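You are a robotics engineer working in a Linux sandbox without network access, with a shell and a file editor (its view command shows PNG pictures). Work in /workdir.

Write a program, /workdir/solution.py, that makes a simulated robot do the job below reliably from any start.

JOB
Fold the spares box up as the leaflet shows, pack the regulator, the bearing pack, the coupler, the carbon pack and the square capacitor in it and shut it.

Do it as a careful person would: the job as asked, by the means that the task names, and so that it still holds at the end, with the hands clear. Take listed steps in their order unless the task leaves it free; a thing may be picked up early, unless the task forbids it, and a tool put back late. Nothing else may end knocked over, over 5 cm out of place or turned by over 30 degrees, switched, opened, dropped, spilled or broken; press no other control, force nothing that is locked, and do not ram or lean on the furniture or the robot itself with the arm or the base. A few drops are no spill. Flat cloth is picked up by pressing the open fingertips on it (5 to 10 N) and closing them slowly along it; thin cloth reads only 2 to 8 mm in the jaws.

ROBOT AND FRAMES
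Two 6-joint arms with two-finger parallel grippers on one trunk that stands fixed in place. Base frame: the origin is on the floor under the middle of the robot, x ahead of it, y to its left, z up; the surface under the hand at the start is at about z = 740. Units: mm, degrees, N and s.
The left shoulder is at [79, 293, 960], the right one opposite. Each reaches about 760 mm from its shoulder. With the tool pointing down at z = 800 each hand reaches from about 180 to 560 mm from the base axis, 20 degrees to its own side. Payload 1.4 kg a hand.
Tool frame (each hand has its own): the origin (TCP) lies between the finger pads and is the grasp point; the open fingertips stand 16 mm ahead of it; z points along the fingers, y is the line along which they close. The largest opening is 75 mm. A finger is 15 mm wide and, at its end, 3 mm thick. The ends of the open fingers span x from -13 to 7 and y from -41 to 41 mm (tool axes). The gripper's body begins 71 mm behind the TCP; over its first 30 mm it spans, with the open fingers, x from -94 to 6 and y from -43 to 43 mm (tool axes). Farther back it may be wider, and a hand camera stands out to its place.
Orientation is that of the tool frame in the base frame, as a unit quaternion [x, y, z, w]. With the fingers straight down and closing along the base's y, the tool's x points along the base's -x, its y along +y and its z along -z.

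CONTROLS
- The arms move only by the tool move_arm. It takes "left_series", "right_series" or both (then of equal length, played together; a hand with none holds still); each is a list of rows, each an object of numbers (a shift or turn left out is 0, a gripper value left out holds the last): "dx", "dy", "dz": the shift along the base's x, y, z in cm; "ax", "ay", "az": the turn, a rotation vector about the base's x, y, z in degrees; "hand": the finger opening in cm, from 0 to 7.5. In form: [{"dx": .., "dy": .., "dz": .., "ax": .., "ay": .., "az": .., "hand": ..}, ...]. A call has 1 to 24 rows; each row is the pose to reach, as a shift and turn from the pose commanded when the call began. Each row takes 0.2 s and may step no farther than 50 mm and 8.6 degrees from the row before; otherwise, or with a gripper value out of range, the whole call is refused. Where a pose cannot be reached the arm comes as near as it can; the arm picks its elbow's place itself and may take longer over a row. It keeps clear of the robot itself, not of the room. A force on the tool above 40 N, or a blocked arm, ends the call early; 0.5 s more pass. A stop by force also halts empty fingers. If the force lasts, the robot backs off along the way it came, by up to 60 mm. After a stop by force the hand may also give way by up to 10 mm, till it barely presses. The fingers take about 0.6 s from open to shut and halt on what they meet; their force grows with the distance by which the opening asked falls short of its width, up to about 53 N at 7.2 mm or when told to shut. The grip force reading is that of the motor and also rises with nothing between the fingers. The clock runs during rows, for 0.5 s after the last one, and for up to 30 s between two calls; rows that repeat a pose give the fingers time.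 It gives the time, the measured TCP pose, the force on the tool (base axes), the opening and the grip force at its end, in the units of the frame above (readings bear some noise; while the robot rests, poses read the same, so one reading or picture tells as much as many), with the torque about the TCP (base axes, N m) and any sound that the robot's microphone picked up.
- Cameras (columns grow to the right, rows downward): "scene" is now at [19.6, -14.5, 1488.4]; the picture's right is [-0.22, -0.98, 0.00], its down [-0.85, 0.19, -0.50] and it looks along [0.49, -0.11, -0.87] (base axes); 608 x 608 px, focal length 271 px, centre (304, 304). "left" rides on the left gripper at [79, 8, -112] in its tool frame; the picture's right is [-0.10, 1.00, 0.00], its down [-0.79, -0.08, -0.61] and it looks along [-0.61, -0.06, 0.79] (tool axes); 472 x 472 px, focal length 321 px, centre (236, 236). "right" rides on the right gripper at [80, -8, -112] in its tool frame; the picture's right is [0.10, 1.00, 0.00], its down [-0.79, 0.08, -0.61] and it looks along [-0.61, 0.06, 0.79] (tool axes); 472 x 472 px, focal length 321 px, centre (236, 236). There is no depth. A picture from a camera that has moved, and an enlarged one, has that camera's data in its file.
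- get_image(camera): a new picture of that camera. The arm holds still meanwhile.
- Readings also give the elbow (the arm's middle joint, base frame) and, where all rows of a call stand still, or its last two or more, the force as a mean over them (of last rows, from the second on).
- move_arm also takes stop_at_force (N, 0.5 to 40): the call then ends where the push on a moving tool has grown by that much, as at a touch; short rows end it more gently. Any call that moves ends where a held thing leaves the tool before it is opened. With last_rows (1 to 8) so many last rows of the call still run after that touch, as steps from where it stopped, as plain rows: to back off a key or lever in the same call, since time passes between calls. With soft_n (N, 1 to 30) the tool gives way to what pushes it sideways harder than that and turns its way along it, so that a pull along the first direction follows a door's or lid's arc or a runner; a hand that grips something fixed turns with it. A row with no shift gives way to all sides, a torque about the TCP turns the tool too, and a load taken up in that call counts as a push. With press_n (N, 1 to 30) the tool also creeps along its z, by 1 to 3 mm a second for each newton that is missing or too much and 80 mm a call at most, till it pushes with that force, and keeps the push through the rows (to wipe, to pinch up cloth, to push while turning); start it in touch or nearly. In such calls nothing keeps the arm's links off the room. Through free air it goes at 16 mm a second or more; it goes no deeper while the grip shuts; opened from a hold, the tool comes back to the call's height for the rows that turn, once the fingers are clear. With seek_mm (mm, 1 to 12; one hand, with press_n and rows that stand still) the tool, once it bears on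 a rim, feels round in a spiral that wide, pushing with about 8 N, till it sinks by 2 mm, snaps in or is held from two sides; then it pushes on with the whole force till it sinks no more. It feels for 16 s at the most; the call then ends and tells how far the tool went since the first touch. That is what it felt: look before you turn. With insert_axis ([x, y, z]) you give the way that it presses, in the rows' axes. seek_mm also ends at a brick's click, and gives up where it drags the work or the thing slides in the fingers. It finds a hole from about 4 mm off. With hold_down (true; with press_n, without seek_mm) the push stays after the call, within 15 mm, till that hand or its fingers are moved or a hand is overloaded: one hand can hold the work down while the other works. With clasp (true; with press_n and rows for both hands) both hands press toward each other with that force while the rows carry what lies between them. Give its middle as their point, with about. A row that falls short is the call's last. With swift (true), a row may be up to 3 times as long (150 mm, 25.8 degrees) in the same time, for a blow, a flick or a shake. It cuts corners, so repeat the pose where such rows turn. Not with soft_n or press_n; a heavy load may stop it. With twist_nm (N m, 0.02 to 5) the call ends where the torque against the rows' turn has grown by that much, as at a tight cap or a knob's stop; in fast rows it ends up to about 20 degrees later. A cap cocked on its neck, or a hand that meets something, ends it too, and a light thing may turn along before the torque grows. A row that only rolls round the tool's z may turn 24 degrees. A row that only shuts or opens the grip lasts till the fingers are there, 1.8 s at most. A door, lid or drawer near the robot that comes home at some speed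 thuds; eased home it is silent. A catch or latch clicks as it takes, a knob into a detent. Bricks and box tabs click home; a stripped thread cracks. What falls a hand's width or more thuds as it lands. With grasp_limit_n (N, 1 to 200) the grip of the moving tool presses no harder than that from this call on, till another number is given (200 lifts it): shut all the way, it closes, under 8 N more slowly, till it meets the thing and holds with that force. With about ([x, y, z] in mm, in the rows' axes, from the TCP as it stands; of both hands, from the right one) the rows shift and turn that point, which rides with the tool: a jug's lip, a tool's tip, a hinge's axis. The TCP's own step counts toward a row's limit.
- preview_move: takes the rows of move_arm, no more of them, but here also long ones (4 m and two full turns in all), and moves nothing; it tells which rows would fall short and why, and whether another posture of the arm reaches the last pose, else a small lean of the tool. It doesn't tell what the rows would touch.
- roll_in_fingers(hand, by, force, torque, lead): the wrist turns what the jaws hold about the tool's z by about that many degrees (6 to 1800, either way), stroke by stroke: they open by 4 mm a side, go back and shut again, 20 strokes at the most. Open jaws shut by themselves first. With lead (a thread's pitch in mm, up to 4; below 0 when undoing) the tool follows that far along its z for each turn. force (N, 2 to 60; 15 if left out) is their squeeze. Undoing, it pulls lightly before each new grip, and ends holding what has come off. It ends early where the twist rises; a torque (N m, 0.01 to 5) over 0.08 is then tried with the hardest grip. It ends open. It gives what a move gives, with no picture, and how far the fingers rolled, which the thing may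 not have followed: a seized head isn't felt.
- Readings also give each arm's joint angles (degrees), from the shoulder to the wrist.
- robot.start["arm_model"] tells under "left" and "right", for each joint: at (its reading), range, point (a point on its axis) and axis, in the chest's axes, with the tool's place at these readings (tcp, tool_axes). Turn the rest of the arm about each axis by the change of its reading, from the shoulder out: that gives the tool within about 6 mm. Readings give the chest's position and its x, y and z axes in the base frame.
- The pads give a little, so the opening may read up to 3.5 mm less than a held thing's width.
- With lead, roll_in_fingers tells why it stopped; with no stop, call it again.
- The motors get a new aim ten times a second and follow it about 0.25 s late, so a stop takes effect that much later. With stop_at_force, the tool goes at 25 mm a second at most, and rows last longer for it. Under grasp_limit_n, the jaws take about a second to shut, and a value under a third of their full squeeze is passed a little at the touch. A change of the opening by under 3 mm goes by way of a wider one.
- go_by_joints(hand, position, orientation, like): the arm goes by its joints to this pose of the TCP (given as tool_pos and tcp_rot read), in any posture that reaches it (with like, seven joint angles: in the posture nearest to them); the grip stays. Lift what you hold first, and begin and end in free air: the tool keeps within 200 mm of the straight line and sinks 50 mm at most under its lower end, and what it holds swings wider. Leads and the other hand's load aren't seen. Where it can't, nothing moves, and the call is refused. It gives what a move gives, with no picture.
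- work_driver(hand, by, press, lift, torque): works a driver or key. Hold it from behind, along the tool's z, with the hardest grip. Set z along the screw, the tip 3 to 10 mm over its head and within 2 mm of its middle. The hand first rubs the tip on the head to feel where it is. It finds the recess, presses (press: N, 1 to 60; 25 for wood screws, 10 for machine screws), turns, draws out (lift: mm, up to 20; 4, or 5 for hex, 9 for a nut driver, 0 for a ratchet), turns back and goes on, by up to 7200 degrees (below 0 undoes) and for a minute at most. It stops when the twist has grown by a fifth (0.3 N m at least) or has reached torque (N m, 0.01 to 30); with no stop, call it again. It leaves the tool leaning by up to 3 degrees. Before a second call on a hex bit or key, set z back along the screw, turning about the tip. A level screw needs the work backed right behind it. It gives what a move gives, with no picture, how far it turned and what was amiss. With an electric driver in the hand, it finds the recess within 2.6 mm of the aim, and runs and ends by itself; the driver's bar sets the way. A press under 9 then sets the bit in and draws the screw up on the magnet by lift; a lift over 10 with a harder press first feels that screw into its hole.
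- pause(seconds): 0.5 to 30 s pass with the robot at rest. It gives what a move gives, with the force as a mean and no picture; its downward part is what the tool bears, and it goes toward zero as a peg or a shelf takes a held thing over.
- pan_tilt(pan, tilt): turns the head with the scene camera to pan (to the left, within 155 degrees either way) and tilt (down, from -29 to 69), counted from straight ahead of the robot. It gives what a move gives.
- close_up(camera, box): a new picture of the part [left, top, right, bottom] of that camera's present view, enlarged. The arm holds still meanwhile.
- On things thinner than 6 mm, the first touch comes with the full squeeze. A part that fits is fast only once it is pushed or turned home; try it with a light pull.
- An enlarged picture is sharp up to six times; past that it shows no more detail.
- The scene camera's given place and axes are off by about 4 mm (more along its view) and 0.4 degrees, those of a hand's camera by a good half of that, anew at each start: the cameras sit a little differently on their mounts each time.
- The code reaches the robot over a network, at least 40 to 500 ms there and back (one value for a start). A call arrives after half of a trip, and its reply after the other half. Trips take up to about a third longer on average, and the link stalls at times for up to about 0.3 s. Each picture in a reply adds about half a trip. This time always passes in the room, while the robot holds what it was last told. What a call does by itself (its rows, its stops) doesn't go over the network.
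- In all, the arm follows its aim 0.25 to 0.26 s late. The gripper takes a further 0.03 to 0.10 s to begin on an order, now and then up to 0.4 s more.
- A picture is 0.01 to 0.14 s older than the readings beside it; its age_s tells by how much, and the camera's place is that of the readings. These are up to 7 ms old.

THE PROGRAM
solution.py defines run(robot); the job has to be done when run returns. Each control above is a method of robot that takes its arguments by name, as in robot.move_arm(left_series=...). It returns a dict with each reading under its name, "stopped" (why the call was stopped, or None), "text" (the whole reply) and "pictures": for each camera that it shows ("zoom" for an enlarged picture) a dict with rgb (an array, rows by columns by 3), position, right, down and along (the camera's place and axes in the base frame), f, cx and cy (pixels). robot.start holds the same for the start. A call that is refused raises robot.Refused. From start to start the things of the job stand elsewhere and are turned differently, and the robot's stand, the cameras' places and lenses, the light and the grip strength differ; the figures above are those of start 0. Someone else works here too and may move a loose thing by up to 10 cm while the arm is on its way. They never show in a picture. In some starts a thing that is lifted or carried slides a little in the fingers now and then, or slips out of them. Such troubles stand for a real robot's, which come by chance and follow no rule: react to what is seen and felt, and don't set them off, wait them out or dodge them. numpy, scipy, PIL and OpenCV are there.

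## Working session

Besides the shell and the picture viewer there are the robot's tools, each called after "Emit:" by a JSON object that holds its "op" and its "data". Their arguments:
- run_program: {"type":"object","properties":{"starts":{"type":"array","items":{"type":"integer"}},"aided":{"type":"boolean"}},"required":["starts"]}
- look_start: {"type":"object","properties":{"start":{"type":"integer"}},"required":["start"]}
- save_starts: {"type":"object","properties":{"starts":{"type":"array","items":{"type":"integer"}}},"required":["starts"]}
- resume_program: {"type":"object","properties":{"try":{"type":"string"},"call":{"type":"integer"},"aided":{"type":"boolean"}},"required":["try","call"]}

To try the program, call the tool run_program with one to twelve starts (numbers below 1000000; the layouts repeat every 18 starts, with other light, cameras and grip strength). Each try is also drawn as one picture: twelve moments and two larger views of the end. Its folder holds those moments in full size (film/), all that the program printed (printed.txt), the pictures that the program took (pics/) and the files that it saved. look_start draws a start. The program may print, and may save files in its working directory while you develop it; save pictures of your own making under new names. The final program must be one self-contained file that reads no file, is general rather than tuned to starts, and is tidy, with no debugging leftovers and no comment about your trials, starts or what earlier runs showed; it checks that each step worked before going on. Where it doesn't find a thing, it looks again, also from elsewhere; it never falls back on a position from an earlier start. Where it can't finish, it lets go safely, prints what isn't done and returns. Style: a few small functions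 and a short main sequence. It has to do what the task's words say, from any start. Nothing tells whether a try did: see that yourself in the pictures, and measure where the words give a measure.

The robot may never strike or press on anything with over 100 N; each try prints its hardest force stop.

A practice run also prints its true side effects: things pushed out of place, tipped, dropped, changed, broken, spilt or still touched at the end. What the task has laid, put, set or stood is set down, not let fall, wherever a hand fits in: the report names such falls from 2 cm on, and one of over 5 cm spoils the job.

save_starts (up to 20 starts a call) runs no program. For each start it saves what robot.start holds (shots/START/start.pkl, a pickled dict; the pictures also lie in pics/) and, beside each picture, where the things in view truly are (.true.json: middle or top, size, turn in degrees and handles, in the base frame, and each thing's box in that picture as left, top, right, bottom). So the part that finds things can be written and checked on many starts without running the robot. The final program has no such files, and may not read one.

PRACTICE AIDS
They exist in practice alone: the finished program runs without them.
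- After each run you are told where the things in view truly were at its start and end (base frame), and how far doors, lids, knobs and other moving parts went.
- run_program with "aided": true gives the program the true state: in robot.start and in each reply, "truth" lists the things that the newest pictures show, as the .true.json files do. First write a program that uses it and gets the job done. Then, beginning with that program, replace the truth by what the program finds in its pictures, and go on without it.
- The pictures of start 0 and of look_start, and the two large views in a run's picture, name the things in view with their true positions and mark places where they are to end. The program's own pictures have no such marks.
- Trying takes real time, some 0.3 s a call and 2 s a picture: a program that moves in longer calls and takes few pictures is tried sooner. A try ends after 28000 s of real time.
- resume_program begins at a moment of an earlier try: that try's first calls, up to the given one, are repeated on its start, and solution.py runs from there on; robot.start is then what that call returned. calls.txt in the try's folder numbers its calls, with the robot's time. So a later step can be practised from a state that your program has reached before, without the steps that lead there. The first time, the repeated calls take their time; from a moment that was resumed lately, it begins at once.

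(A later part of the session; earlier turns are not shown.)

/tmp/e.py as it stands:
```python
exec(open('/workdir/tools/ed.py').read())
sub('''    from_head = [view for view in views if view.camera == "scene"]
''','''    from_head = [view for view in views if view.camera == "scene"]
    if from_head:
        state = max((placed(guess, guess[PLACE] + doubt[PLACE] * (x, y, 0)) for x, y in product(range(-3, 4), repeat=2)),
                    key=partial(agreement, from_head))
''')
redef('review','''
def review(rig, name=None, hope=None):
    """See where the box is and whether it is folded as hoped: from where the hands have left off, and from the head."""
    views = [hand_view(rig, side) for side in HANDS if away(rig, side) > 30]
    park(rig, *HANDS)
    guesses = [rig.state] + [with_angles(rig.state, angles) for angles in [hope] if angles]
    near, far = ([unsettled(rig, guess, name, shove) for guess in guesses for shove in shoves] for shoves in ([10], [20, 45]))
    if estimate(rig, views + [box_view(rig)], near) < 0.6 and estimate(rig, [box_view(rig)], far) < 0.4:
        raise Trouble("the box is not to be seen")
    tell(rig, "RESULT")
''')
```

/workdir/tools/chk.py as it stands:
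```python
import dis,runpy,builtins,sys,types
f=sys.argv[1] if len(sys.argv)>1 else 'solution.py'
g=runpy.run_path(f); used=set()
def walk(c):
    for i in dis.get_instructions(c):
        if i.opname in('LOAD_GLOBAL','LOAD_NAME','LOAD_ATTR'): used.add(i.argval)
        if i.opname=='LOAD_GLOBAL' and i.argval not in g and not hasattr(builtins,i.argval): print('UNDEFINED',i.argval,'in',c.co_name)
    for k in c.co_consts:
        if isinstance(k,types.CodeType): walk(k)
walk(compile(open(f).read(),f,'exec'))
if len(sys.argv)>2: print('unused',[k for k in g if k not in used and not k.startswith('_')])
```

```bash
cd /workdir; cat src/k.py src/box.py src/rig.py src/plan.py src/main.py
```

```text
import re
from collections import namedtuple
from contextlib import contextmanager, suppress
from functools import partial
from itertools import product

import cv2
import numpy as np
from scipy.spatial.distance import cdist
from scipy.spatial.transform import Rotation

HANDS = ("left", "right")
X, Y, Z = np.eye(3)
CROSS = np.cross(np.eye(3)[:, None], np.eye(3))
TABLE = 740.0
PLATE, CHEST, TRUNK = np.array([[(-70, -y, z), (x, y, 893)] for x, y, z in ((156, 410, 880), (156, 410, 780), (70, 70, 0))])
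BASE = {"left": np.array([60.0, 300, 960]), "right": np.array([60.0, -300, 960])}
Q_LOW, Q_HIGH = np.array([-148, -88, -88, -88, -88, -118]), np.array([148, 118, 85, 88, 88, 118])
LINKS = np.array([[20, 0, 0], [0, 0, 264], [245, 0, 60], [74, 0, 0], [0, 0, 0], [182.3, 0, -44]])
AXES = np.array([Z, Y, Y, Y, -Z, X])
FLANGE = np.array([[0, 0, 1], [0, 1, 0], [-1, 0, 0.0]])


def unit(v):
    return v / np.linalg.norm(v, axis=-1, keepdims=True)


def rot(axis, degrees):
    """Rotation matrices about one axis, for one angle or an array of them."""
    k, t = axis @ CROSS, np.radians(degrees)[..., None, None]
    return np.eye(3) + np.sin(t) * k + (1 - np.cos(t)) * (k @ k)


def polar(radius, degrees):
    return radius * rot(Z, degrees)[..., :2, 0]


def heading(v):
    return np.degrees(np.arctan2(v[..., 1], v[..., 0]))


def best(found):
    return max(found, key=lambda one: one.score)


def rotvec(R):
    return Rotation.from_matrix(R).as_rotvec(degrees=True)


def turn(v):
    return Rotation.from_rotvec(v, degrees=True).as_matrix()


def forward(side, q):
    """Fingertip position, tool axes, joint points and joint axes for joint angles (..., 6)."""
    p, R = np.broadcast_to(BASE[side], q.shape[:-1] + (3,)), np.eye(3)
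    points, axes = [], []
    for i in range(6):
        R = R @ rot(AXES[i], q[..., i])
        points.append(p)
        axes.append(R @ AXES[i])
        p = p + R @ LINKS[i]
    return p, R @ FLANGE, np.stack(points, -2), np.stack(axes, -2)


def inverse(side, p, R):
    """Joint angles for fingertip poses, and how many degrees they stay inside the limits."""
    R = R @ FLANGE.T
    w = p - R @ LINKS[5] - BASE[side]
    pan = np.degrees(np.arctan2(w[..., 1], w[..., 0]))
    M = rot(Z, -pan) @ R
    pitch = np.arctan2(-M[..., 2, 0], M[..., 0, 0])
    a = np.hypot(w[..., 0], w[..., 1]) - LINKS[0, 0] - LINKS[3, 0] * np.cos(pitch)
    b = w[..., 2] + LINKS[3, 0] * np.sin(pitch)
    upper, fore, span = LINKS[1, 2], np.linalg.norm(LINKS[2]), np.hypot(a, b)
    bend = np.arccos(np.clip((span**2 - upper**2 - fore**2) / (2 * upper * fore), -1, 1))
    shoulder = np.arctan2(a, b) - np.arctan2(fore * np.sin(bend), upper + fore * np.cos(bend))
    elbow = bend - np.arctan2(LINKS[2, 0], LINKS[2, 2])
    q = np.degrees(np.stack([np.radians(pan), shoulder, elbow, pitch - shoulder - elbow,
                             -np.arcsin(np.clip(M[..., 1, 0], -1, 1)), np.arctan2(-M[..., 1, 2], M[..., 1, 1])], -1))
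    return q, np.minimum(np.minimum(q - Q_LOW, Q_HIGH - q).min(-1), (upper + fore - span - 5) / 2)


def span(x0, x1, y0, y1):
    return [(x0, y0), (x1, y0), (x1, y1), (x0, y1)]


def both_halves(half):
    return half + [(-x, y) for x, y in half[::-1]]


# The flat blank, x to its right side and y to the lid: panel, parent, way out of the parent, crease, outline.
CARD = 3.0
PANELS = {
    "floor": (None, Y, 0, span(-91.5, 91.5, -81.5, 81.5)),
    "front wall": ("floor", -Y, 81.5, span(-92.5, 92.5, -129.6, -81.5)),
    "wall top": ("front wall", -Y, 129.6, span(-89.3, 89.3, -136.2, -129.6)),
    "inner wall": ("wall top", -Y, 136.2,
                   both_halves([(32, -183), (35, -186), (66, -186), (69, -183), (86, -183), (89, -136.2)])),
    "back wall": ("floor", Y, 81.5, span(-92.5, 92.5, 81.5, 129.6)),
    "lid": ("back wall", Y, 129.6, span(-86.5, 86.5, 129.6, 282.6)),
    "lid flap": ("lid", Y, 282.6, both_halves([(83, 282.6), (71, 324)])),
}
for _hand, _x in (("right", 1), ("left", -1)):
    for _name, _parent, _out, _crease, _outline in (
            ("side", "floor", X * _x, 91.5, span(91.5, 139.8, -78.2, 78.2)),
            ("front ear", _hand + " side", -Y, 78.2,
             [(95.3, -138.7), (128.5, -138.7), (138, -118), (138, -78.2), (95, -78.2)]),
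            ("back ear", _hand + " side", Y, 78.2, [(95, 78.2), (138, 78.2), (138, 114), (128, 134), (95, 134)]),
            ("lid wing", "lid", X * _x, 86.5, [(86.5, 136), (95, 138), (102.5, 143), (110, 150.5), (119, 163.5),
                                               (127.4, 180), (127.4, 261.5), (86.5, 278)])):
        PANELS[f"{_hand} {_name}"] = (_parent, _out, _crease, [(x * _x, y) for x, y in _outline[::_x]])
NAMES = list(PANELS)
SIDES, EARS, WINGS = ([name for name in NAMES if kind in name] for kind in ("side", "ear", "wing"))
TRAY = [name for name in NAMES if "lid" not in name]
FRONT = {"front wall": 90, "wall top": 81, "inner wall": 98, **{name: 90 for name in SIDES + EARS if "back" not in name}}
SLOTS = [span(32, 68.5, -78.2, -73), span(-68.5, -32, -78.2, -73)]

# The estimated state: the box's place and turn, its crease angles, how far each shoulder and the head's camera
# are shifted and turned, and how far each joint is from its reading.
PLACE = [0, 1, 2]
ANGLE = {name: 2 + i for i, name in enumerate(NAMES) if i}
BOX = PLACE + list(ANGLE.values())
MOUNT = {name: list(range(17 + 6 * i, 23 + 6 * i)) for i, name in enumerate(HANDS + ("scene",))}
ERROR = {side: list(range(35 + 6 * i, 41 + 6 * i)) for i, side in enumerate(HANDS)}
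FIRST_STATE = np.r_[np.zeros(17), [0, 0, 0, 0, -0.9, 0] * 2, np.zeros(6), [0, 0.5, 0.3, 0, 0, 0] * 2]
FIRST_DOUBT = np.r_[6, 6, 2, np.full(14, 0.1), [10, 4, 2.5, 0.3, 0.3, 0.1] * 2, 3, 3, 4, 0.3, 0.3, 0.3, [0.4, 0.4, 0.4, 2.2, 1.8, 2] * 2]
FINE = np.r_[2, 2, 0.6, np.full(14, 2.5), np.full(18, 99), [99, 99, 99, 0.4, 0.4, 0.6] * 2]


def panel_frames(state):
    """For each panel the turn and shift that take its flat coordinates into the room."""
    frames = {"floor": (rot(Z, state[2]), np.array([state[0], state[1], TABLE + CARD / 2]))}
    for name in NAMES[1:]:
        parent, out, crease, _ = PANELS[name]
        R, t = frames[parent]
        fold = rot(CROSS[2] @ out, state[ANGLE[name]])
        frames[name] = R @ fold, t + R @ (out - fold @ out) * crease
    return frames


def outline_points(outline, step):
    """Points along a polygon and their outward normals."""
    corners = np.c_[np.array(outline, float), np.zeros(len(outline))]
    for a, b in zip(corners, np.roll(corners, -1, 0)):
        n = int(np.linalg.norm(b - a) / step)
        for k in range(n):
            yield a + (b - a) * (k + 0.5) / n, unit(np.cross(b - a, Z))


def draw_blank():
    """A map of the flat blank at 2 cells a mm that holds each panel's number, and -1 beside the card."""
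    cells = np.full((1400, 1400), -1, np.int32)
    for i, outline in [(i, PANELS[name][3]) for i, name in enumerate(NAMES)] + [(-1, slot) for slot in SLOTS]:
        cv2.fillPoly(cells, [np.round(np.array(outline) * 2 + 700).astype(np.int32)], i)
    return cells


BLANK = draw_blank()


def panel_at(flat):
    cell = np.clip(np.round(flat[..., :2] * 2 + 700), 0, 1399).astype(int)
    return BLANK[cell[..., 1], cell[..., 0]]


RIM = [(i, p, n) for i, name in enumerate(NAMES) for p, n in outline_points(PANELS[name][3], 4.5)]
RIM += [(0, p, -n) for slot in SLOTS for p, n in outline_points(slot, 4.5)]
RIM_PANEL, RIM_POINT, RIM_NORMAL = map(np.array, zip(*RIM))
RIM_CUT = panel_at(RIM_POINT + 1.2 * RIM_NORMAL) < 0


def on_panels(state, panel, flat):
    R, t = map(np.array, zip(*panel_frames(state).values()))
    return np.einsum("nij,nj->ni", R[panel], flat) + t[panel]


def card_hits(state, eye, points):
    """For each panel, the share of the way from the eye to each point at which the sight line meets it."""
    hits = []
    for i, (R, t) in enumerate(panel_frames(state).values()):
        start, way = (eye - t) @ R, (points - eye) @ R
        share = -start[2] / (way[:, 2] + 1e-9)
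        hits.append(np.where((share > 0) & (panel_at(start + way * share[:, None]) == i), share, np.inf))
    return np.array(hits)


Step = namedtuple("Step", "tip axes width force", defaults=(np.zeros(3),))
STIFFNESS = np.radians([80, 80, 80, 10, 10, 10]) * 1000
BACKLASH = np.array([0.18, 0.1, 0, 0.11, 0.1, 0.08])


class Trouble(Exception):
    """A step did not work."""


def other(side):
    return HANDS[side == "left"]


def joint_load(side, q, force):
    """How far the soft joints must be aimed past their place for a force at the fingertips, and the share of it that they manage."""
    tip, _, points, axes = forward(side, q)
    levers = np.cross(axes, tip[..., None, :] - points)
    load = (levers * force[..., None, :]).sum(-1) / STIFFNESS
    share = 105 / np.maximum(105, np.linalg.norm((np.radians(load)[..., None] * levers).sum(-2), axis=-1))
    return load * share[..., None], share


def drag(q, way):
    """How far the joints trail their aims, for the way that each has last turned."""
    reach = np.hypot(*(forward("left", q)[2][4] - BASE["left"])[:2])
    return way * (0.35, 0.1 + reach / 275, 1.04, 1.35, 1, 0.83) + (0, -0.2, -0.3, 0.25, 0, 0)


class Arm:
    """What one arm reads and what it was last told."""

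    def __init__(self, side, reply):
        self.side, self.way, self.camera_shift, self.unsure = side, np.zeros(6), np.zeros(3), False
        self.read(reply)
        self.width = self.jaws = self.opening
        self.relax()

    def read(self, reply):
        self.axes = Rotation.from_quat(reply[self.side + "_tcp_rot"]).as_matrix()
        self.tcp = np.array(reply[self.side + "_tool_pos"])
        motors = inverse(self.side, self.tcp + 16 * self.axes[:, 2], self.axes)[0]
        self.q = self.expected = motors + self.play(motors)
        self.opening, self.grip = reply[self.side + "_width"], reply[self.side + "_gripper_force"]
        self.force, self.moment = np.array(reply[self.side + "_ft_force"]), np.array(reply[self.side + "_moment"])

    def play(self, q):
        """How far the links hang and trail behind their motors."""
        return 0.85 * np.cos(np.radians(q[1:4].sum())) * np.eye(6)[3] - BACKLASH * self.way

    def relax(self):
        self.goal, self.load, self.told, self.aim = self.q, np.zeros(6), self.q, (self.tcp, self.axes)

    def aims(self, goal, load, width, count):
        """Joint aims and openings on the way to a goal, each set ahead by the friction and the load."""
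        for share in np.arange(1, count + 1) / count:
            q = self.goal + (goal - self.goal) * share
            self.way, self.expected = np.clip(self.way + (q - self.expected) / 0.15, -1, 1), q
            told = q - self.play(q) + drag(q, self.way) + self.load + (load - self.load) * share
            yield np.clip(told, Q_LOW + 0.5, Q_HIGH - 0.5), self.width + (width - self.width) * share
        self.goal, self.load, self.width = goal, load, width

    def bridged(self, aims):
        """The aims, with more put in where a row would be too long."""
        return [(q, width) for start, (end, width) in zip([self.told] + [q for q, _ in aims], aims)
                for q in np.linspace(start, end, rows_between(self.side, start, end, 44, 8) + 1)[1:]]

    def rows(self, aims):
        """Rows for move_arm."""
        rows, (start, start_axes) = [], self.aim
        for self.told, width in aims:
            tip, axes = forward(self.side, self.told)[:2]
            self.aim = tip - 16 * axes[:, 2], axes
            self.jaws = np.clip(width, 0, 75) if abs(width - self.jaws) > 3.1 or width >= 75 else self.jaws
            values = *(self.aim[0] - start) / 10, *rotvec(axes @ start_axes.T), self.jaws / 10
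            rows.append(dict(zip(("dx", "dy", "dz", "ax", "ay", "az", "hand"), map(float, values))))
        return rows


def rows_between(side, a, b, mm, degrees):
    tip, axes = forward(side, np.array([a, b]))[:2]
    angle = max(np.linalg.norm(rotvec(axes[1] @ axes[0].T)), np.abs(a - b).max())
    return int(max(np.linalg.norm(tip[1] - tip[0]) / mm, angle / degrees)) + 1


def true_pose(state, side, q):
    tip, axes = forward(side, q + state[ERROR[side]])[:2]
    shift, R = state[MOUNT[side][:3]], turn(state[MOUNT[side][3:]])
    return R @ (tip - BASE[side]) + BASE[side] + shift, R @ axes


def readings_for(state, side, step):
    shift, R = state[MOUNT[side][:3]], turn(state[MOUNT[side][3:]])
    return inverse(side, R.T @ (step.tip - BASE[side] - shift) + BASE[side], R.T @ step.axes)[0] - state[ERROR[side]]


class Rig:
    """The robot, and what is known of it and of the box."""

    def __init__(self, robot):
        self.robot = robot
        self.arms = {side: Arm(side, robot.start) for side in HANDS}
        self.state, self.spread = FIRST_STATE.copy(), np.diag(FIRST_DOUBT**2)
        self.room, self.packed, self.clicks, self.setbacks = None, [], 0, 0

    def doubt(self, index, by):
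        self.spread[index, index] += np.square(by)

    def joints(self, side):
        return inverse(side, *self.tool(side)[:2])[0]

    def tool(self, side):
        return Step(*true_pose(self.state, side, self.arms[side].q), self.arms[side].opening)

    def read(self, reply):
        self.clicks += str(reply.get("heard")).count("click")
        for arm in self.arms.values():
            arm.read(reply)

    def send(self, side, aims, grip):
        """Play joint aims. If the robot halts for slipping card, a tap on the table or the resting arm, both take up their aims again."""
        arm, mate = self.arms[side], self.arms[other(side)]
        while aims:
            aims, held = arm.bridged(aims), [(mate.told, mate.width)]
            reply = self.robot.move_arm(**{side + "_series": arm.rows(aims[:24])}, grasp_limit_n=grip)
            self.read(reply)
            stop = reply["stopped"] or ""
            tapped = f"({side} hand): the force" in stop and self.tool(side).tip[2] < TABLE + 16
            if tapped or "left the tool" in stop or f"({mate.side} hand): the arm was blocked" in stop:
                note(self, "SLACK " + stop[17:50])
                for each in (arm, mate):
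                    each.told, each.aim = each.q, (each.tcp, each.axes)
                self.send(mate.side, held, 200)
            elif stop or "out of reach" in reply["text"]:
                self.recover(side, bool(stop))
                raise Trouble(f"the {side} arm was stopped: {stop or reply['text'].split('as the arm can')[1][:100]}")
            aims = aims[int(re.search(r"row (\d+)|$", stop)[1] or 24):]
        if arm.unsure:
            self.recover(side, False)

    def recover(self, side, slack):
        """Find out what the arms are told after a call that ended early."""
        arm = self.arms[side]
        arm.unsure = not slack
        if slack:
            self.arms[other(side)].relax()
        for shift in () if slack else (10 * Z, 20 * unit(BASE[side] * Y), 20 * X, -10 * Z, 30 * Z):
            with suppress(self.robot.Refused):
                self.read(self.robot.go_by_joints(hand=side, position=(arm.tcp + shift).tolist(),
                                                  orientation=Rotation.from_matrix(arm.axes).as_quat().tolist()))
                arm.unsure = False
                break
        arm.relax()

    def move(self, side, steps, pace=30, grip=200, rest=0):
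        """Take a hand through the steps at so many mm a row."""
        arm, aims = self.arms[side], []
        for step in steps:
            goal = readings_for(self.state, side, step)
            load = joint_load(side, goal + self.state[ERROR[side]], step.force)[0]
            count = rows_between(side, arm.goal + arm.load / 3, goal + load / 3, pace, min(7, pace / 2))
            aims += arm.aims(goal, load, step.width, count)
        self.send(side, aims + aims[-1:] * rest, grip)

    def guide(self, side, steps, most, lift):
        """Take a hand through the steps against a load, pushing harder or less as it lags or leads."""
        force = steps[0].force
        for step in steps:
            for _ in range(3):
                force = np.minimum(force, (most, most, lift))
                force *= min(1, most / (np.linalg.norm(force) + 1e-9))
                self.move(side, [step._replace(force=force)], 10)
                tip, _, points, axes = forward(side, self.joints(side))
                levers, miss = np.cross(axes, tip - points), step.tip - tip
                force = force + np.linalg.solve(levers.T @ (levers / np.degrees(STIFFNESS)[:, None]), miss)
                if np.linalg.norm(miss) < 2.5:
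                    break
        tell(self, "guide", side)
        return force


def to_block(points, low, high):
    return np.linalg.norm(points - np.clip(points, low, high), axis=-1)


def to_robot(points):
    return np.minimum(to_block(points, *CHEST), to_block(points, *TRUNK))


def off_plate(centres, radii):
    return (to_block(centres[..., 8:-4, :], *PLATE) - np.maximum(radii[8:-4], 40)).min(-1) - 34


def freedom(rig, side, q, width, avoid=None, beside=None):
    """The least room, in mm, that an arm has at these joint angles: to the robot, the room and what it must avoid."""
    centres, radii = balls(side, q, width)
    room = np.minimum(off_plate(centres, radii), (rig.room.distance(centres[..., :-4, :]) - radii[:-4]).min(-1))
    room = np.minimum(room, 3 * (centres[..., 4:, 2] - TABLE - radii[4:] + 5).min(-1))
    for spots, size in filter(None, (avoid, beside, rig.room.things())):
        gaps = cdist(centres.reshape(-1, 3), spots) - size
        room = np.minimum(room, (gaps.min(1).reshape(centres.shape[:-1]) - radii).min(-1))
    return room


SPOTS = np.r_[RIM_POINT[::3], [(x, y, 0) for x in range(-60, 61, 30) for y in range(160, 270, 30)]]
SPOT_PANEL = np.r_[RIM_PANEL[::3], np.full(20, NAMES.index("lid"))]


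def card_spots(state, but=()):
    """The raised panels, as things to keep clear of."""
    spots = on_panels(state, SPOT_PANEL, SPOTS)
    keep = (spots[:, 2] > TABLE + 8) & ~np.isin(SPOT_PANEL, [NAMES.index(name) for name in but])
    return (spots[keep], -6) if keep.any() else None


def postures(side, steps):
    """Joint angles, their slack, the openings and the forces along a path, or along many paths at once."""
    tips, axes, widths, forces = (np.stack(np.broadcast_arrays(*values), axis) for values, axis in zip(zip(*steps), (-2, -3, -1, -2)))
    q, slack = inverse(side, tips, axes)
    return q, slack, np.broadcast_to(widths, slack.shape), forces


def ease(rig, side, steps, avoid=None, beside=None):
    """How easily an arm takes a path, from 0 (just so) to 20 (with room to spare)."""
    q, slack, widths, forces = postures(side, steps)
    score = np.array(np.minimum(2 * (slack.min(-1) - 2), 20))
    for room in (lambda q, widths: off_plate(*balls(side, q + joint_load(side, q, forces)[0], widths)),
                 lambda q, _: np.where(forces[:, 2] < -10, rig.room.inside_edge(forward(side, q)[0]) - 25, 99),
                 lambda q, _: np.interp(joint_load(side, q, forces)[1], (0.5, 0.85, 1), (-4, 3, 20)),
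                 lambda q, widths: freedom(rig, side, q, widths, avoid, beside)):
        hopeful = score >= min(-10, score.max())
        score[hopeful] = np.minimum(score[hopeful], room(q[hopeful], widths[hopeful]).min(-1))
        score[~hopeful] -= 100
    return score


def swept(side, steps, margin):
    q, _, widths, _ = postures(side, steps)
    centres, radii = balls(side, q, widths)
    return centres.reshape(-1, 3), np.tile(radii, len(steps)) + margin


# A plan's path gives, for a state of the box, the hand's steps in stages.
Plan = namedtuple("Plan", "score side path")
DISLIKE = dict(along=1.5, skew=8, lean=5, sway=3, first=1.5, last=4, x=1.5, y=2, twist=8, tilt=3, short=3)


def plans(rig, state, maker, choices, touches=(), sides=HANDS, beside=None):
    """The easiest ways, best first, to take a path: by which hand and with which of the choices."""
    table = np.array(list(product(*choices.values())), float)
    cost = np.abs(table) / (np.abs(table).max(0) + 1e-9) @ [DISLIKE.get(name, 0) for name in choices]
    cost, found = cost + rig.setbacks * np.random.default_rng(rig.setbacks).random(len(cost)) * 4, []
    for side in sides:
        steps = sum(maker(state, side, **dict(zip(choices, table.T))), [])
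        scores = ease(rig, side, steps, card_spots(state, touches), beside) - (cost - cost.min())
        found += [Plan(scores[i], side, partial(maker, side=side, **dict(zip(choices, table[i])))) for i in np.argsort(-scores)[:5]]
    return sorted(found, key=lambda plan: -plan.score)


def worst(team):
    return min(plan.score for plan in team)


def single(rig, maker, choices, touches):
    """A planner for work that takes one hand."""
    return lambda state: plans(rig, state, maker, choices, touches)[:1]


def standing(rig, side):
    return balls(side, rig.joints(side), rig.arms[side].opening)


def raised(step, by):
    return step._replace(tip=step.tip + by * Z, force=np.zeros(3))


def drawn_back(step, by):
    return step._replace(tip=step.tip - by * step.axes[..., 2], force=np.zeros(3))


def travel(rig, side, goal, grip=200):
    """Take a hand through free air to a pose, by the lowest way that is clear."""
    start, end = rig.joints(side), inverse(side, goal.tip, goal.axes)[0]
    ways, shares = [], np.r_[1:12, 11.6, 11.9, 12][:, None] / 12
    for lift, swing in product((0, 6, 12, 20, 30, 42), (0, 15, 35)):
        detour = np.array([swing * np.sign(BASE[side][1]), -lift, -lift / 4, lift / 2, 0, 0])
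        q = start + (end - start) * (1 - np.cos(np.pi * shares)) / 2 + detour * np.sin(np.pi * shares)
        q = np.clip(q, Q_LOW + 2, Q_HIGH - 2)
        poses = forward(side, q)[:2]
        room = freedom(rig, side, q, np.full(len(q), goal.width), card_spots(rig.state), standing(rig, other(side)))
        room[inverse(side, *poses)[1] < 0] = -100
        ways.append((np.sum(np.minimum(room - 25, 0) ** 2 + np.maximum(60 - room, 0) / 3) + lift + swing, poses))
    pace = np.interp(min(start[2], end[2]), (-45, -10), (22, 40))
    rig.move(side, [Step(*pose, goal.width) for pose in zip(*min(ways, key=lambda way: way[0])[1])], pace, grip)


def parked(side, pan):
    return Step(*forward(side, np.array([pan, -45, 25, 55, 0, 0]))[:2], 75)


def parking(rig, side):
    return parked(side, heading(-rig.room.edge[0]) + (45 if side == "left" else 0))._replace(width=rig.arms[side].width)


def away(rig, side):
    return np.linalg.norm(parking(rig, side).tip - rig.tool(side).tip)


def park(rig, *sides):
    """Draw arms back to where they hide least of the table."""
    for side in sides:
        if away(rig, side) > 30:
            travel(rig, side, parking(rig, side))


def approach(rig, plan):
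    """Go to the head of a planned path, look from there, and give the path for what is seen."""
    travel(rig, plan.side, plan.path(rig.state)[0][0])
    if estimate(rig, [hand_view(rig, plan.side)]) < 0.3:
        raise Trouble("the box is not where it was")
    return plan.path(rig.state)


def unsettled(rig, state, name, shove):
    """A state, and its spread after work on a flap that may have shoved the box by so many mm."""
    def doubt_of(each):
        if each in FRONT and state[ANGLE["inner wall"]] > 80:
            return 0.8
        near = name is not None and each in family(name)
        return 30 if each == name else (3, 8)[near] if abs(state[ANGLE[each]]) > 4 else (0.4, 1)[near]
    spread = rig.spread.copy()
    spread[BOX] = spread[:, BOX] = 0
    spread[BOX, BOX] = np.square([shove, shove, 0.4 * shove, *map(doubt_of, ANGLE)])
    return state, spread


SPRUNG = {"lid": [{"back wall": wall, "lid": lid} for wall, lid in ((40, 22), (60, 22), (50, 38), (50, 52), (82, 45), (84, 68))]}


def review(rig, name=None, hope=None):
    """See where the box is and whether it is folded as hoped: from where the hands have left off, and from the head."""
    views = [hand_view(rig, side) for side in HANDS if away(rig, side) > 30 and name != "lid"]
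    park(rig, *HANDS)
    guesses = [rig.state] + [with_angles(rig.state, angles) for angles in (hope, *SPRUNG.get(name, ())) if angles]
    near, far = ([unsettled(rig, guess, name, shove) for guess in guesses for shove in shoves] for shoves in ([10], [20, 45]))
    if estimate(rig, views + [box_view(rig)], near) < 0.6 and estimate(rig, [box_view(rig)], far) < 0.4:
        find_box(rig, name)
    tell(rig, "RESULT")


def withdraw(rig):
    """Let go with both hands and lift them clear."""
    for side in HANDS:
        here = rig.tool(side)
        if here.tip[2] < TABLE + 130:
            loose = here._replace(width=75 if here.width > 6 else 18)
            ways = [raised(drawn_back(loose, back), up) for back, up in ((0, 90), (45, 55), (80, 0), (35, 20))]
            with suppress(Trouble):
                rig.move(side, [loose] * 4 + [max(ways, key=lambda way: min(5, ease(rig, side, [way])))], 12)


def fold(rig, name, least, way, tries=5, clicks=0, **how):
    """Work on a flap in some way until it rests at this angle at least, and so many tabs have clicked."""
    setbacks = 0
    while (before := flap(rig.state, name)[1]) < least or rig.clicks < clicks:
        if not tries:
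            raise Trouble(f"the {name} does not stay folded")
        stage(rig, way, name)
        try:
            hope = way(rig, name, **how)
        except Trouble as trouble:
            print(f"{name}: {trouble}")
            hope = withdraw(rig)
        review(rig, name, hope)
        tries, setbacks = tries - 1, setbacks + (flap(rig.state, name)[1] < before + 2)
        rig.setbacks = setbacks
    rig.setbacks = 0


def handle(rig, name, way, done, tries=8):
    """Move a part in some way until that has worked, and find it anew after any mishap."""
    for rig.setbacks in range(tries):
        stage(rig, way, name)
        try:
            way(rig, name)
            park(rig, *HANDS)
            if done(name):
                rig.setbacks = 0
                return
        except Trouble as trouble:
            print(trouble)
            withdraw(rig)
            park(rig, *HANDS)
            locate(rig, name)
    raise Trouble(f"the {name} could not be moved")


def clear_table(rig, stops=((380, -110, 115), (380, -110, 175))):
    for name in 2 * sorted(set(KINDS) - set(rig.packed), key=lambda name: to_box(rig, rig.room.parts[name].centre[None])):
        handle(rig, name, partial(clear_away, stops=stops), bool)


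def easiest_first(rig, names, planner):
    left = list(names)
    while left:
        left.sort(key=lambda name: worst(planner(rig, name)(rig.state)))
        yield left.pop()


def raise_side(rig, name):
    return peel(rig, name) if rig.state[ANGLE[name]] < 11 else squeeze(rig, name, 152)


def fold_sides(rig):
    for name in easiest_first(rig, SIDES, peel_planner):
        fold(rig, name, 81, raise_side, tries=12)


def fold_ears(rig, least=80):
    for name in easiest_first(rig, [name for name in EARS if rig.state[ANGLE[name]] < least], ear_planner):
        fold(rig, name, 80, push_ear)


def fold_front(rig):
    if rig.state[ANGLE["wall top"]] < 20:
        fold_ears(rig, 70)
        fold(rig, "front wall", 9, bow, peak=55)
    fold(rig, "wall top", 20, snap)
    fold(rig, "wall top", 58, squeeze, tries=6, peak=130)
    fold(rig, "front wall", 30, raise_wall)
    fold(rig, "wall top", 170, roll_wall, clicks=2)


def fold_lid(rig):
    if rig.state[ANGLE["back wall"]] < 8:
        fold_ears(rig, 72)
    fold(rig, "back wall", 16, bow, peak=70)
    for name in easiest_first(rig, WINGS + ["lid flap"], grab_planner):
        fold(rig, name, 20, grab)
    for less in (0, 3, 3):
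        fold(rig, "lid flap", 58 - less, squeeze, peak=120)
        for name in WINGS:
            fold(rig, name, 91 - less, squeeze, tries=7, peak=162)


def pack_parts(rig):
    arrange(rig, pack_planner(rig))
    for name in KINDS:
        if name not in rig.packed:
            handle(rig, name, pack, partial(in_box, rig))
            rig.packed.append(name)


def shut_lid(rig):
    review(rig)
    fold(rig, "lid", 85, shut, tries=3)


def attempt(rig, work):
    """Do one stage of the job, letting go and looking anew after any mishap, and tell whether it got done."""
    for _ in range(3):
        try:
            work(rig)
            return True
        except Exception as trouble:
            print(trouble)
            note(rig, "ATTEMPT")
            with suppress(Exception):
                withdraw(rig)
                review(rig)
    return False


STAGES = survey, calibrate, clear_table, fold_sides, fold_ears, fold_front, fold_lid, pack_parts, shut_lid


def run(robot):
    rig, left = Rig(robot), list(STAGES)
    while left and attempt(rig, left[0]):
        left.pop(0)
    undone = ", ".join(work.__name__.replace("_", " ") for work in left)
    print(f"Not done: {undone}." if left else "The box is folded, packed and shut.")
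```

```bash
cd /workdir; cat src/lid.py src/pack.py src/dev.py src/e.py
```

```text
def clamp_path(state, side, **how):
    """Take the tray by its double front wall, lean out of the lid's way with one fingertip left as a stop, and leave."""
    at = stance(state, "front wall", **how)
    return ([at((-3, 90), 0, 40), at((-3, 31), 0, 40), at((-3, 31), 0, 0)],
            [at((2, 32), 0, 28, 1), at((3, 38), 16, 40, 1), at((3, 40), 32, 40, 1, (-1, 0)), at((3, 40), 42, 24, 1, (-1.5, 0))],
            [at((12, 50), 42, 24, 1), at((52, 68), 30, 24, 1), at((52, 150), 0, 24, 1)])


BENT = 25


def lid_path(state, side, **how):
    """Shut fingers come from behind the lid, raise the back wall by it, and bring it over. A bent lid is pushed at its foot."""
    at, walls, bend = stance(state, "back wall", **how), np.linspace(state[ANGLE["back wall"]], 90, 6), min(50, state[ANGLE["lid"]])

    def behind(wall, lid, short, gap=3):
        lean = np.interp(wall + lid, (35, 83, 120, 148), (42, 26, 26, 44))
        face = max(wall + lid, 98 - lean)
        tip = polar(48, wall) + polar(153, wall + lid) - polar(short, face) + polar(gap, face - 90)
        push = polar(np.interp(short, (78, 130), (1.7, 4)), face + 90)
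        return at(tip + polar(max(0, 6 - tip[1]) * 1.2, 90 - lean), lean, 0, force=push)
    if bend > BENT:
        up, over = [(wall, bend + 3, 130) for wall in walls], [(90, 54, 110), (90, 58, 78)]
    else:
        up = [(wall, 2 * i, 32) for i, wall in enumerate(walls)] + [(90, 20, 46)]
        over = [(90, 32, 63), (90, 43, 78), (90, 51, 78), (90, 58, 78)]
    start = behind(*np.add(up[0], (0, -2, 0)), gap=14)
    return ([raised(drawn_back(start, 45), 60), drawn_back(start, 45), drawn_back(start, 0)],
            [behind(*pose) for pose in up], [behind(*pose) for pose in over])


def backing_path(state, side, lean, whole=False, **how):
    """Shut fingers stand on the table behind the box; the whole path also leads there from the lid, and away."""
    at = stance(state, "back wall", **how)
    come = [at((-25, 110), 40, 0), at((30, 85), lean, 0), at((26, 14), lean, 0)]
    stand = [come[-1], at((7, 7), lean, 0), at((7, -1), lean, 0, force=(0, -3)), at((7, -1), lean, 0, force=(0, -16))]
    return (come, stand, [at((18, 6), lean, 0), at((30, 90), lean, 0)]) if whole else (stand[1:],)


def tuck_path(state, side, far=86, **how):
    """One open finger keeps the lid down, the other presses the lid flap in, and together they take it into the box."""
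    at = partial(stance(state, "front wall", **how), finger=-1)
    spot = lambda lid, far: polar(far, 90 - lid) + (-163, 50)
    return ([at((-66, 155), 0, 75), at(spot(65, 107), -2, 75, force=(0, -1))],
            [at(spot(66, far + 10), -3, 70, force=(-1.5, -1)), at(spot(66, far), -3, 62, force=(-3.5, -1)),
             at(spot(73, far), 2, 62, force=(-3.5, -1)), at(spot(80, far), 7, 62, force=(-3.5, -2))],
            [at(spot(81, 86), 7, 75, force=(0, -2)), at(spot(86, 86), 0, 75, force=(0, -6)), at(spot(92, 86), -5, 75, force=(0, -10))],
            [at(spot(88, 86), -5, 75), at((-82, 130), 0, 75)])


LID_PUSHES = dict(along=[0], flip=(0, 180), skew=range(-30, 31, 10))
TUCKS = dict(LID_PUSHES, along=(-40, 0, 40))


def shut_planner(rig):
    """A planner for the four parts that the two hands play in shutting the lid."""
    def planner(state):
        lift = plans(rig, state, lid_path, LID_PUSHES, NAMES)[0]
        lift = lift._replace(score=min(lift.score, rig.room.inside_edge(panel_frames(state)["floor"][1]) - 105))
        if lift.score < -5:
            return [lift]
        front = [other(lift.side)]
        clamp = plans(rig, state, clamp_path, dict(LID_PUSHES, skew=range(-40, 41, 10)), NAMES, front, swept(lift.side, lift.path(state)[1], 5))[0]
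        beside = swept(lift.side, lift.path(state)[2][-1:], 10)
        tuck = best(plan._replace(score=min(plan.score, ease(rig, plan.side, plan.path(state)[0], beside)))
                    for plan in plans(rig, state, tuck_path, TUCKS, NAMES, front))
        beside = swept(tuck.side, sum(tuck.path(state)[:3], []), 15)
        return lift, clamp, tuck, plans(rig, state, backing_path, dict(TUCKS, lean=(8, 16, 24)), NAMES, [lift.side], beside)[0]
    return planner


def bring_over(rig, lift, clamp):
    """Raise the back wall, unless it stands, and leave the lid ajar under the hand that did it."""
    front, rear = clamp.side, lift.side
    if rig.state[ANGLE["back wall"]] < 75:
        take, lean_out, leave = approach(rig, clamp)
        rig.move(front, take, 12, grip=25, rest=6)
        reach, up, over = approach(rig, lift)
        raising = [(rear, up, 10), (front, lean_out, 8)][::-1 if rig.state[ANGLE["lid"]] > BENT else 1]
        for side, steps, pace in (rear, reach, 15), *raising, (rear, over, 8), (front, leave, 15):
            rig.move(side, steps, pace)
            tell(rig, "lid", side)
    else:
        on_lid = lift.path(rig.state)[2][-1]
        travel(rig, rear, raised(on_lid, 70))
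        rig.move(rear, [on_lid], 8)
        travel(rig, front, clamp.path(rig.state)[2][-1])
    ajar = with_angles(rig.state, {"back wall": 90, "lid": max(55, rig.state[ANGLE["lid"]]), **dict.fromkeys(EARS, 90)})
    if estimate(rig, [hand_view(rig, front), box_view(rig)], [unsettled(rig, ajar, "lid", 10)]) < 0.3:
        raise Trouble("the box is not where it was")


def tuck_in(rig, tuck):
    """Press the lid flap in and lower it, pressing farther each time that it lands on the front wall and holds the hand up."""
    for far in (86, 80, 74):
        lags = []
        for step in tuck.path(rig.state, far=far)[1]:
            rig.move(tuck.side, [step], 6, rest=1)
            lags.append(rig.tool(tuck.side).tip[2] - step.tip[2])
            tell(rig, "tuck", tuck.side)
        if lags[-1] < lags[-2] + 5.5:
            return
    raise Trouble("the lid flap does not go in")


def shut(rig, name):
    lift, clamp, tuck, backing = arrange(rig, shut_planner(rig))
    front, rear = clamp.side, lift.side
    bring_over(rig, lift, clamp)
    rig.move(front, tuck.path(rig.state)[0][:1], 15)
    estimate(rig, [hand_view(rig, front)])
    (_, on_top), _, home, off = tuck.path(rig.state)
    come, (*land, stand), go = backing.path(rig.state, whole=True)
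    rig.move(front, [on_top], 8)
    rig.move(rear, come, 12)
    rig.move(rear, shifted([stand], touch_down(rig, rear, land)), 8)
    tell(rig, "back", rear)
    tuck_in(rig, tuck)
    rig.move(front, home, 5)
    tell(rig, "home", front)
    rig.robot.pause(seconds=10)
    rig.move(rear, go, 12)
    rig.move(front, off, 12)
    return {name: 89, "lid flap": 90}


def reach_path(state, side, part, lean, turn, twist=0, tilt=0, short=0, goal=None, goals=None):
    """Jaws come down on both sides of a part, where it lies or where it is to lie."""
    axes = rot(Z, part.yaw + turn + twist) @ rot(Y, -lean) @ rot(Z, tilt) @ DOWN
    if goals is None:
        foot = part.centre - part.size[2] / 2 * Z
        width = np.minimum(75, np.where(turn % 180, *part.size[:2]) + 25 + 0.7 * np.abs(twist + 0.75 * tilt))
    else:
        foot, width = goals[np.int_(goal)], part.size[0] + 8
    up = max(7, part.size[2] - 16) + abs(lean) / 16 + np.abs(tilt) / 6
    low = Step(foot + (9 - np.asarray(short))[..., None] * axes[..., 2] * (1, 1, 0) + np.multiply.outer(up, Z), axes, width)
    return [raised(drawn_back(low, 45), 45), raised(drawn_back(low, 15), 30), low],


LEANS = (-15, 0, 12, 22, 30, 36)
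SQUARE = dict(turn=(0, 90, 180, 270), twist=(0, -8, 8))
ANYHOW = dict(SQUARE, twist=range(-40, 41, 8), tilt=(0, -20, 20), short=(0, 5, 10))


@contextmanager
def ignoring(rig, *names):
    """Leave parts out of the things to keep clear of."""
    parts = rig.room.parts
    rig.room.parts = {name: part for name, part in parts.items() if name not in names}
    try:
        yield parts[names[0]]
    finally:
        rig.room.parts = parts


def takes(name, choices):
    """The sets of choices for taking a part up. Along its length it is only taken squarely."""
    length, width, _ = KINDS[name].size
    if name == "coupler":
        return [dict(choices, turn=range(0, 360, 10), twist=[0])]
    return [choices] if length == width else [dict(choices, turn=(0, 180)), dict(SQUARE, turn=(90, 270), short=(0, 5))]


def plan_carry(rig, state, name, goals=None):
    """The easiest plans to take a part up and to set it down level, in its berth or else at one of some places."""
    if goals is None:
        goals, picks, puts, leans = berth(state, name), SQUARE, SQUARE, LEANS
    else:
        picks, puts, leans = ANYHOW, dict(turn=range(0, 360, 15)), LEANS + (43, 48, 52, 55)
    found = []
    with ignoring(rig, name) as part:
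        for side, lean in product(HANDS, leans):
            pick = put = best(plans(rig, state, partial(reach_path, part=part, lean=lean), choices, sides=[side])[0]
                              for choices in takes(name, picks))
            if pick.score > -15:
                how = dict(part=part._replace(yaw=state[2]), lean=lean, tilt=pick.path.keywords.get("tilt", 0), goals=goals)
                put = plans(rig, state, partial(reach_path, **how), dict(puts, goal=range(len(goals))), sides=[side])[0]
            found.append((min(pick.score, put.score, 8) - abs(lean - 15) / 8, (pick, put)))
    return max(found, key=lambda way: way[0])[1]


def aim_at(rig, name, part, pick):
    """Hover over a part until it is seen to lie still where the jaws are aimed, and tell where that is."""
    planned, period = part, 90 if part.size[0] == part.size[1] else 180
    for looks in range(5):
        head = pick.path(rig.state, part=part)[0][0]
        rig.move(pick.side, [head], 15) if looks else travel(rig, pick.side, head)
        seen = sight_part(rig, pick.side, name, planned)
        twist = (name != "coupler") * ((seen.yaw - planned.yaw + period / 2) % period - period / 2)
        if max(np.linalg.norm(seen.centre - planned.centre), 2 * abs(twist)) > 30 + 3 * rig.setbacks:
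            break
        shift = seen.centre - part.centre
        part = seen._replace(centre=part.centre + shift / max(1, looks), yaw=planned.yaw + twist)
        if np.linalg.norm(shift) < 4 * looks:
            return part
    raise Trouble(f"the {name} has moved")


def sight_part(rig, side, name, part, least=0.3):
    """Where a hand sees a part. The flatter it looks, the less it is trusted for the distance."""
    view = hand_view(rig, side)
    found, sight = sightings(rig, view, name, part.centre, 45), unit(part.centre - view.pose(rig.state)[0]) * (1, 1, 0)
    if not found or found[0].score < least:
        raise Trouble(f"the {name} is not under the hand")
    seen = found[0]._replace(centre=found[0].centre - sight * np.clip(sight @ (found[0].centre - part.centre), -15, 15) * (sight @ sight))
    note(rig, f"h{seen.score:.2f}", part=(name, seen))
    return seen


def carry(rig, name, pick, place):
    """Take a part up and set it down elsewhere."""
    side, arm = pick.side, rig.arms[pick.side]
    show(pick, place)
    if worst((pick, place)) < -15:
        raise Trouble(f"the {name} is out of reach")

    def holding(steps, pace, rest=0):
        rig.move(side, [step._replace(width=0) for step in steps], pace, grip=25, rest=rest)
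        note(rig, f"w{arm.opening:.0f}")
        if arm.opening < 12:
            raise Trouble(f"the {name} is not in the jaws")
    with ignoring(rig, name) as part:
        high, low, taken = pick.path(rig.state, part=aim_at(rig, name, part, pick))[0]
        rig.move(side, [low, taken], 12)
        holding([taken], 12, rest=12)
        holding([low, high], 20)
        travel(rig, side, place.path(rig.state)[0][0]._replace(width=0), grip=25)
        if to_box(rig, rig.tool(side).tip[None]) < 55:
            estimate(rig, [hand_view(rig, side), box_view(rig)], [unsettled(rig, rig.state, None, 10)])
        high, low, down = place.path(rig.state)[0]
        holding([low, down, down._replace(force=-2 * Z)], 10)
        rig.move(side, [step._replace(width=arm.opening + 12) for step in [down] * 4 + [low, high]], 12)
    goal = place.path.keywords["goals"][int(place.path.keywords["goal"])]
    rig.room.parts[name] = part._replace(centre=goal + part.size[2] / 2 * Z, yaw=part.yaw + heading(down.axes @ taken.axes[0]))
    with suppress(Trouble):
        rig.room.parts[name] = sight_part(rig, side, name, rig.room.parts[name], least=0.45)


def to_box(rig, points, stops=()):
    """How far spots on the table are from the box, seen from above, where it stands and on its way through some stops."""
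    stops = np.array([rig.state[PLACE]] * 2 + list(stops))
    states = [placed(rig.state, place) for place in np.unique(np.linspace(stops[:-1], stops[1:], 5).reshape(-1, 3), axis=0)]
    return np.min([cdist(points[:, :2], np.r_[on_panels(state, SPOT_PANEL, SPOTS), [state[PLACE]]][:, :2]).min(1) for state in states], 0)


def to_shoulders(spots):
    return cdist(spots, list(BASE.values()))


def sight_room(rig, state, spots):
    """How well the box keeps clear of the lines along which the head and the nearer hand look at spots on the table."""
    far = to_shoulders(spots)
    back = np.array(list(BASE.values()))[far.argmin(1)] + np.outer(np.interp(far.min(1), (550, 730), (490, 110)), Z)
    lines = spots + np.multiply.outer(np.arange(30, 220, 20), unit(np.array([back - spots, rig.overview.eye - spots])))
    return cdist(lines.reshape(-1, 3), on_panels(state, SPOT_PANEL, SPOTS)).min(1).reshape(-1, len(spots)).min(0) - 30


def free_places(rig, name):
    """The places where a part would lie clear of everything else."""
    spots, others = MAP[::5, ::5].reshape(-1, 3), [part.centre for key, part in rig.room.parts.items() if key != name]
    return spots[(rig.room.distance(spots) > 50) & (rig.room.inside_edge(spots) > 45) & rig.room.known[cells_of(spots)]
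                 & (cdist(spots, others).min(1) > 72) & (to_shoulders(spots).min(1) < 700) & (to_box(rig, spots) > 50)]


def clear_away(rig, name, stops):
    """Set a part aside if it lies on the blank or in the way that the box is to take."""
    spots = np.r_[[rig.room.parts[name].centre], free_places(rig, name)]
    worth = (np.minimum(to_box(rig, spots, stops), 65) + 2 * np.minimum(to_box(rig, spots), 65)
             - np.linalg.norm(spots - spots[0], axis=1) / 25 - np.maximum(to_shoulders(spots).min(1), 640) / 6)
    spots = spots[np.argsort(-worth)[:min(60, np.sum(worth > worth[0] + 15))]]
    for first in range(0, len(spots), 5):
        team = plan_carry(rig, rig.state, name, spots[first:first + 5])
        if worst(team) > -2:
            return carry(rig, name, *team)


def berth(state, name):
    R, t = panel_frames(state)["floor"]
    return (t + R @ (*KINDS[name].berth, CARD / 2))[None]


def pack_planner(rig):
    """A planner for reaching every part's place in the box with a hand that leans little."""
    def planner(state):
        room = min(rig.room.inside_edge(panel_frames(state)["floor"][1]) - 95, *sight_room(rig, state, rig.room.things()[0]))
        return [Plan(room, None, None)] + [
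            plans(rig, state, partial(reach_path, part=part._replace(yaw=state[2]), lean=22, goals=berth(state, name)),
                  dict(SQUARE, goal=[0]), sides=[HANDS[to_shoulders([part.centre]).argmin()]])[0]
            for name, part in rig.room.parts.items()]
    return planner


def in_box(rig, name):
    """Whether a part lies in the box, and clear of where the lid's wings and flap go unless that has been tried often enough."""
    R, t = panel_frames(rig.state)["floor"]
    beyond = np.abs((corners_of(name, rig.room.parts[name]) - t) @ R)[:, :2] - (85, 73)
    return beyond.max() < (8 if rig.setbacks > 1 else 0)


def pack(rig, name):
    """Put a part in its place in the box, or else where it can be taken up in a better way."""
    review(rig)
    if not in_box(rig, name):
        team = plan_carry(rig, rig.state, name)
        if worst(team) < -2 - 1.5 * rig.setbacks:
            spots = free_places(rig, name)
            spots = spots[np.argsort(to_shoulders(spots).max(1) - 2 * np.minimum(to_box(rig, spots), 90) - 999 * (sight_room(rig, rig.state, spots) > 0))]
            team = plan_carry(rig, rig.state, name, spots[:36:3])
        carry(rig, name, *team)


# ---- development only
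import pickle, json, copy, time as _t
np.set_printoptions(precision=1, suppress=True, linewidth=200)
class Spy:
    def __init__(s, robot, n=0): s.r=robot; s.n=n; s.start=robot.start; s.Refused=robot.Refused; s.T={}; s.log=open('log.jsonl','w'); s.marks=open('marks.pkl','wb'); s.note(robot.start)
    def note(s, r):
        s.fresh={t['name']:t for t in r.get('truth',[])}; s.T.update(s.fresh); s.last=r
    def __getattr__(s, name):
        def f(**k):
            s.n+=1; r=getattr(s.r,name)(**k)
            if name!='preview_move':
                s.note(r); [print('  SOUND',s.n,k,v) for k,v in r.items() if 'sound' in k or 'hear' in k]; d={a:v for a,v in r.items() if a!='pictures'}; d.update(n=s.n,call=name)
                if 'rig' in s.__dict__: d['arms']={h:{a:getattr(x,a) for a in('goal','load','told','way')} for h,x in s.rig.arms.items()}; d['state']=s.rig.state
                s.log.write(json.dumps(d,default=lambda a:a.tolist())+'\n'); s.log.flush()
            return r
        return f
def short(n): return ''.join(w[0] for w in n.split())
def true_state(rig):
    T=rig.robot.T; s=rig.state.copy()
    if 'spares box' in T: b=T['spares box']; s[:3]=*b['centre'][:2],s[2]+(b['yaw']-s[2]+180)%360-180
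    for n,i in ANGLE.items():
        if 'spares box '+n in T: s[i]=T['spares box '+n]['now']
    return s
SEEN={}
def tell(rig,tag='',side=None):
    T=rig.robot.T; b=T.get('spares box',{}); x=''
    if side: a=rig.arms[side]; B=rot(Z,-rig.state[2]); I=lambda v:np.round(v).astype(int); x=f"w{a.opening:.0f} g{a.grip:.0f} F{I(-B@a.force)} at{I(B@(rig.tool(side).tip-[*rig.state[:2],TABLE]))} dp{I(B@(forward(side,a.q)[0]-forward(side,a.goal)[0]))}"
    print(f"[{rig.robot.n}] {tag} {x} box {[int(v) for v in b.get('centre',[])[:2]+[b.get('yaw',0)]]}{' tilt%d'%b['tilt'] if b.get('tilt') else ''} "+' '.join(f"{short(n[11:])}={t['now']:.0f}" for n,t in sorted(T.items()) if abs(t.get('now',0)-SEEN.get(n,0))>.9)); SEEN.update({n:t['now'] for n,t in T.items() if abs(t.get('now',0)-SEEN.get(n,0))>.9})
def mark(rig):
    d={k:v for k,v in rig.__dict__.items() if k not in('robot','arms','overview','room')}; d['parts']={k:tuple(v) for k,v in rig.room.parts.items()} if getattr(rig,'room',None) else {}
    pickle.dump((rig.robot.n,d,{h:a.__dict__ for h,a in rig.arms.items()},None),rig.robot.marks); rig.robot.marks.flush()
def begin(robot,saved=None):
    rig=Rig.__new__(Rig)
    if saved:
        import glob
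        f=open(glob.glob('/workdir/runs/%s*/marks.pkl'%saved[0])[0],'rb'); M={}
        try:
            while 1: m=pickle.load(f); M[m[0]]=m[1:]
        except EOFError: pass
        d,arms,ov=M[saved[1]]; rig.__dict__.update(d); rig.robot=Spy(robot,saved[1]); rig.arms={}
        for h in arms: rig.arms[h]=Arm.__new__(Arm); rig.arms[h].__dict__.update(arms[h]); rig.arms[h].grip=0; rig.arms[h].unsure=False
        rig.overview=View.__new__(View); rig.room=Room.__new__(Room); rig.overview.__dict__,rig.room.__dict__=pickle.load(open(glob.glob('/workdir/runs/%s*/room.pkl'%saved[0])[0],'rb')); rig.room.parts={k:Part(*v) for k,v in d['parts'].items()}; keep(rig)
    else:
        rig.__init__(Spy(robot)); rig.overview=View(rig,'scene',robot.start['pictures']['scene'])
    rig.robot.rig=rig
    return rig
_move=Rig.move
def _m(s,*a,**k):
    mark(s); r=_move(s,*a,**k); mark(s); return r
Rig.move=_m
def show(*ps): print('  plan',' | '.join(f"{p.side[0]}{p.score:.0f} "+' '.join(f'{k[:2]}={v:.0f}' for k,v in p.path.keywords.items() if isinstance(v,(float,int))) for p in ps if p.path))
def stage(rig,way,name): way=getattr(way,'func',way); mark(rig); rig.way=way.__name__; rig.name=name; print(f'\n== [{rig.robot.n}] {way.__name__} {name}',end=' ',flush=True)
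def judge(rig,share):
    if OFFLINE: return
    T=true_state(rig); d=rig.state-T; rig.offs=getattr(rig,'offs',[])+[d[:3]]; dp=d[:3]-np.median(rig.offs[-9:],0)
    bad=' '.join(f"{short(n)}{T[i]:.0f}>{rig.state[i]:.0f}" for n,i in ANGLE.items() if abs(d[i])>(12 if 'ear' in n else 6))
    if bad or share<.5 or np.abs(dp).max()>4: print(f"<{rig.robot.n} k{share:.1f} {bad}{dp.round().astype(int) if np.abs(dp).max()>4 else ''}>",end=' ')
Rig.name=""
def now(rig,name): return round(rig.robot.fresh.get('spares box '+name,{}).get('now',-1))
def keep(rig): pickle.dump((rig.overview.__dict__,dict(rig.room.__dict__,parts={})),open('room.pkl','wb')); mark(rig)
def note(rig,text,part=None):
    if text=='ATTEMPT': import sys,traceback; e=sys.exception(); text+=' %r %s'%(e,[(f.name,f.lineno) for f in traceback.extract_tb(e.__traceback__)][-3:])
    t=rig.robot.fresh.get(part[0]) if part and part[1] else None
    print(text,np.r_[(part[1].centre-t['centre'])[:2],(part[1].yaw-t['yaw']+45)%90-45].round().astype(int) if t else '',end='; ')
_vi=View.__init__
def _v(s,rig,camera,picture):
    _vi(s,rig,camera,picture); r=rig.robot
    if isinstance(r,Spy) and hasattr(rig,'state') and r.n and not OFFLINE:
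        if 'views' not in r.__dict__: r.views=open('views.pkl','wb')
        pickle.dump(dict(n=r.n,camera=camera,pic=dict(picture,rgb=cv2.imencode('.png',np.asarray(picture['rgb']))[1]),arms={h:(a.q,a.opening) for h,a in rig.arms.items()},
                         state=rig.state,spread=rig.spread,truth=r.fresh,way=getattr(rig,'way',''),name=getattr(rig,'name',''),tag='review' if any(f.function=='review' for f in __import__('inspect').stack(0)) else '',shift={h:a.camera_shift for h,a in rig.arms.items()},parts={k:tuple(v) for k,v in rig.room.parts.items()} if getattr(rig,'room',None) else {}),r.views); r.views.flush()
View.__init__=_v; OFFLINE=False
SENSE = {"left": np.array([-1, 1, 1, 1, -1, -1]), "right": np.ones(6)}
ZERO = np.array([0, 0, 90, 0, 90, 0])
def run(robot):
    import traceback, contextlib
    saved=SAVED if robot.start.get('clock',9)>1 else None
    rig=begin(robot,saved); msg='DONE'
    with open('dbg.txt','w',buffering=1) as f, contextlib.redirect_stdout(f):
        for g in STAGES[saved[2]+1 if saved else 0:LAST+1]:
            if not attempt(rig,g): msg='END '+g.__name__; print(msg); break
            if g is survey: keep(rig)
        T=rig.robot.T; print('\nFINAL',' '.join(f"{short(n[11:])}:{t['now']:.0f}" for n,t in sorted(T.items()) if 'now' in t))
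    print(msg,'cpu %.0f'%_t.process_time())
SAVED=None; LAST=9
```

```bash
cd /workdir; python3 tools/chk.py solution.py | tail -5; cp solution.py tools/dev_094.py
```

```text
(no output)
```

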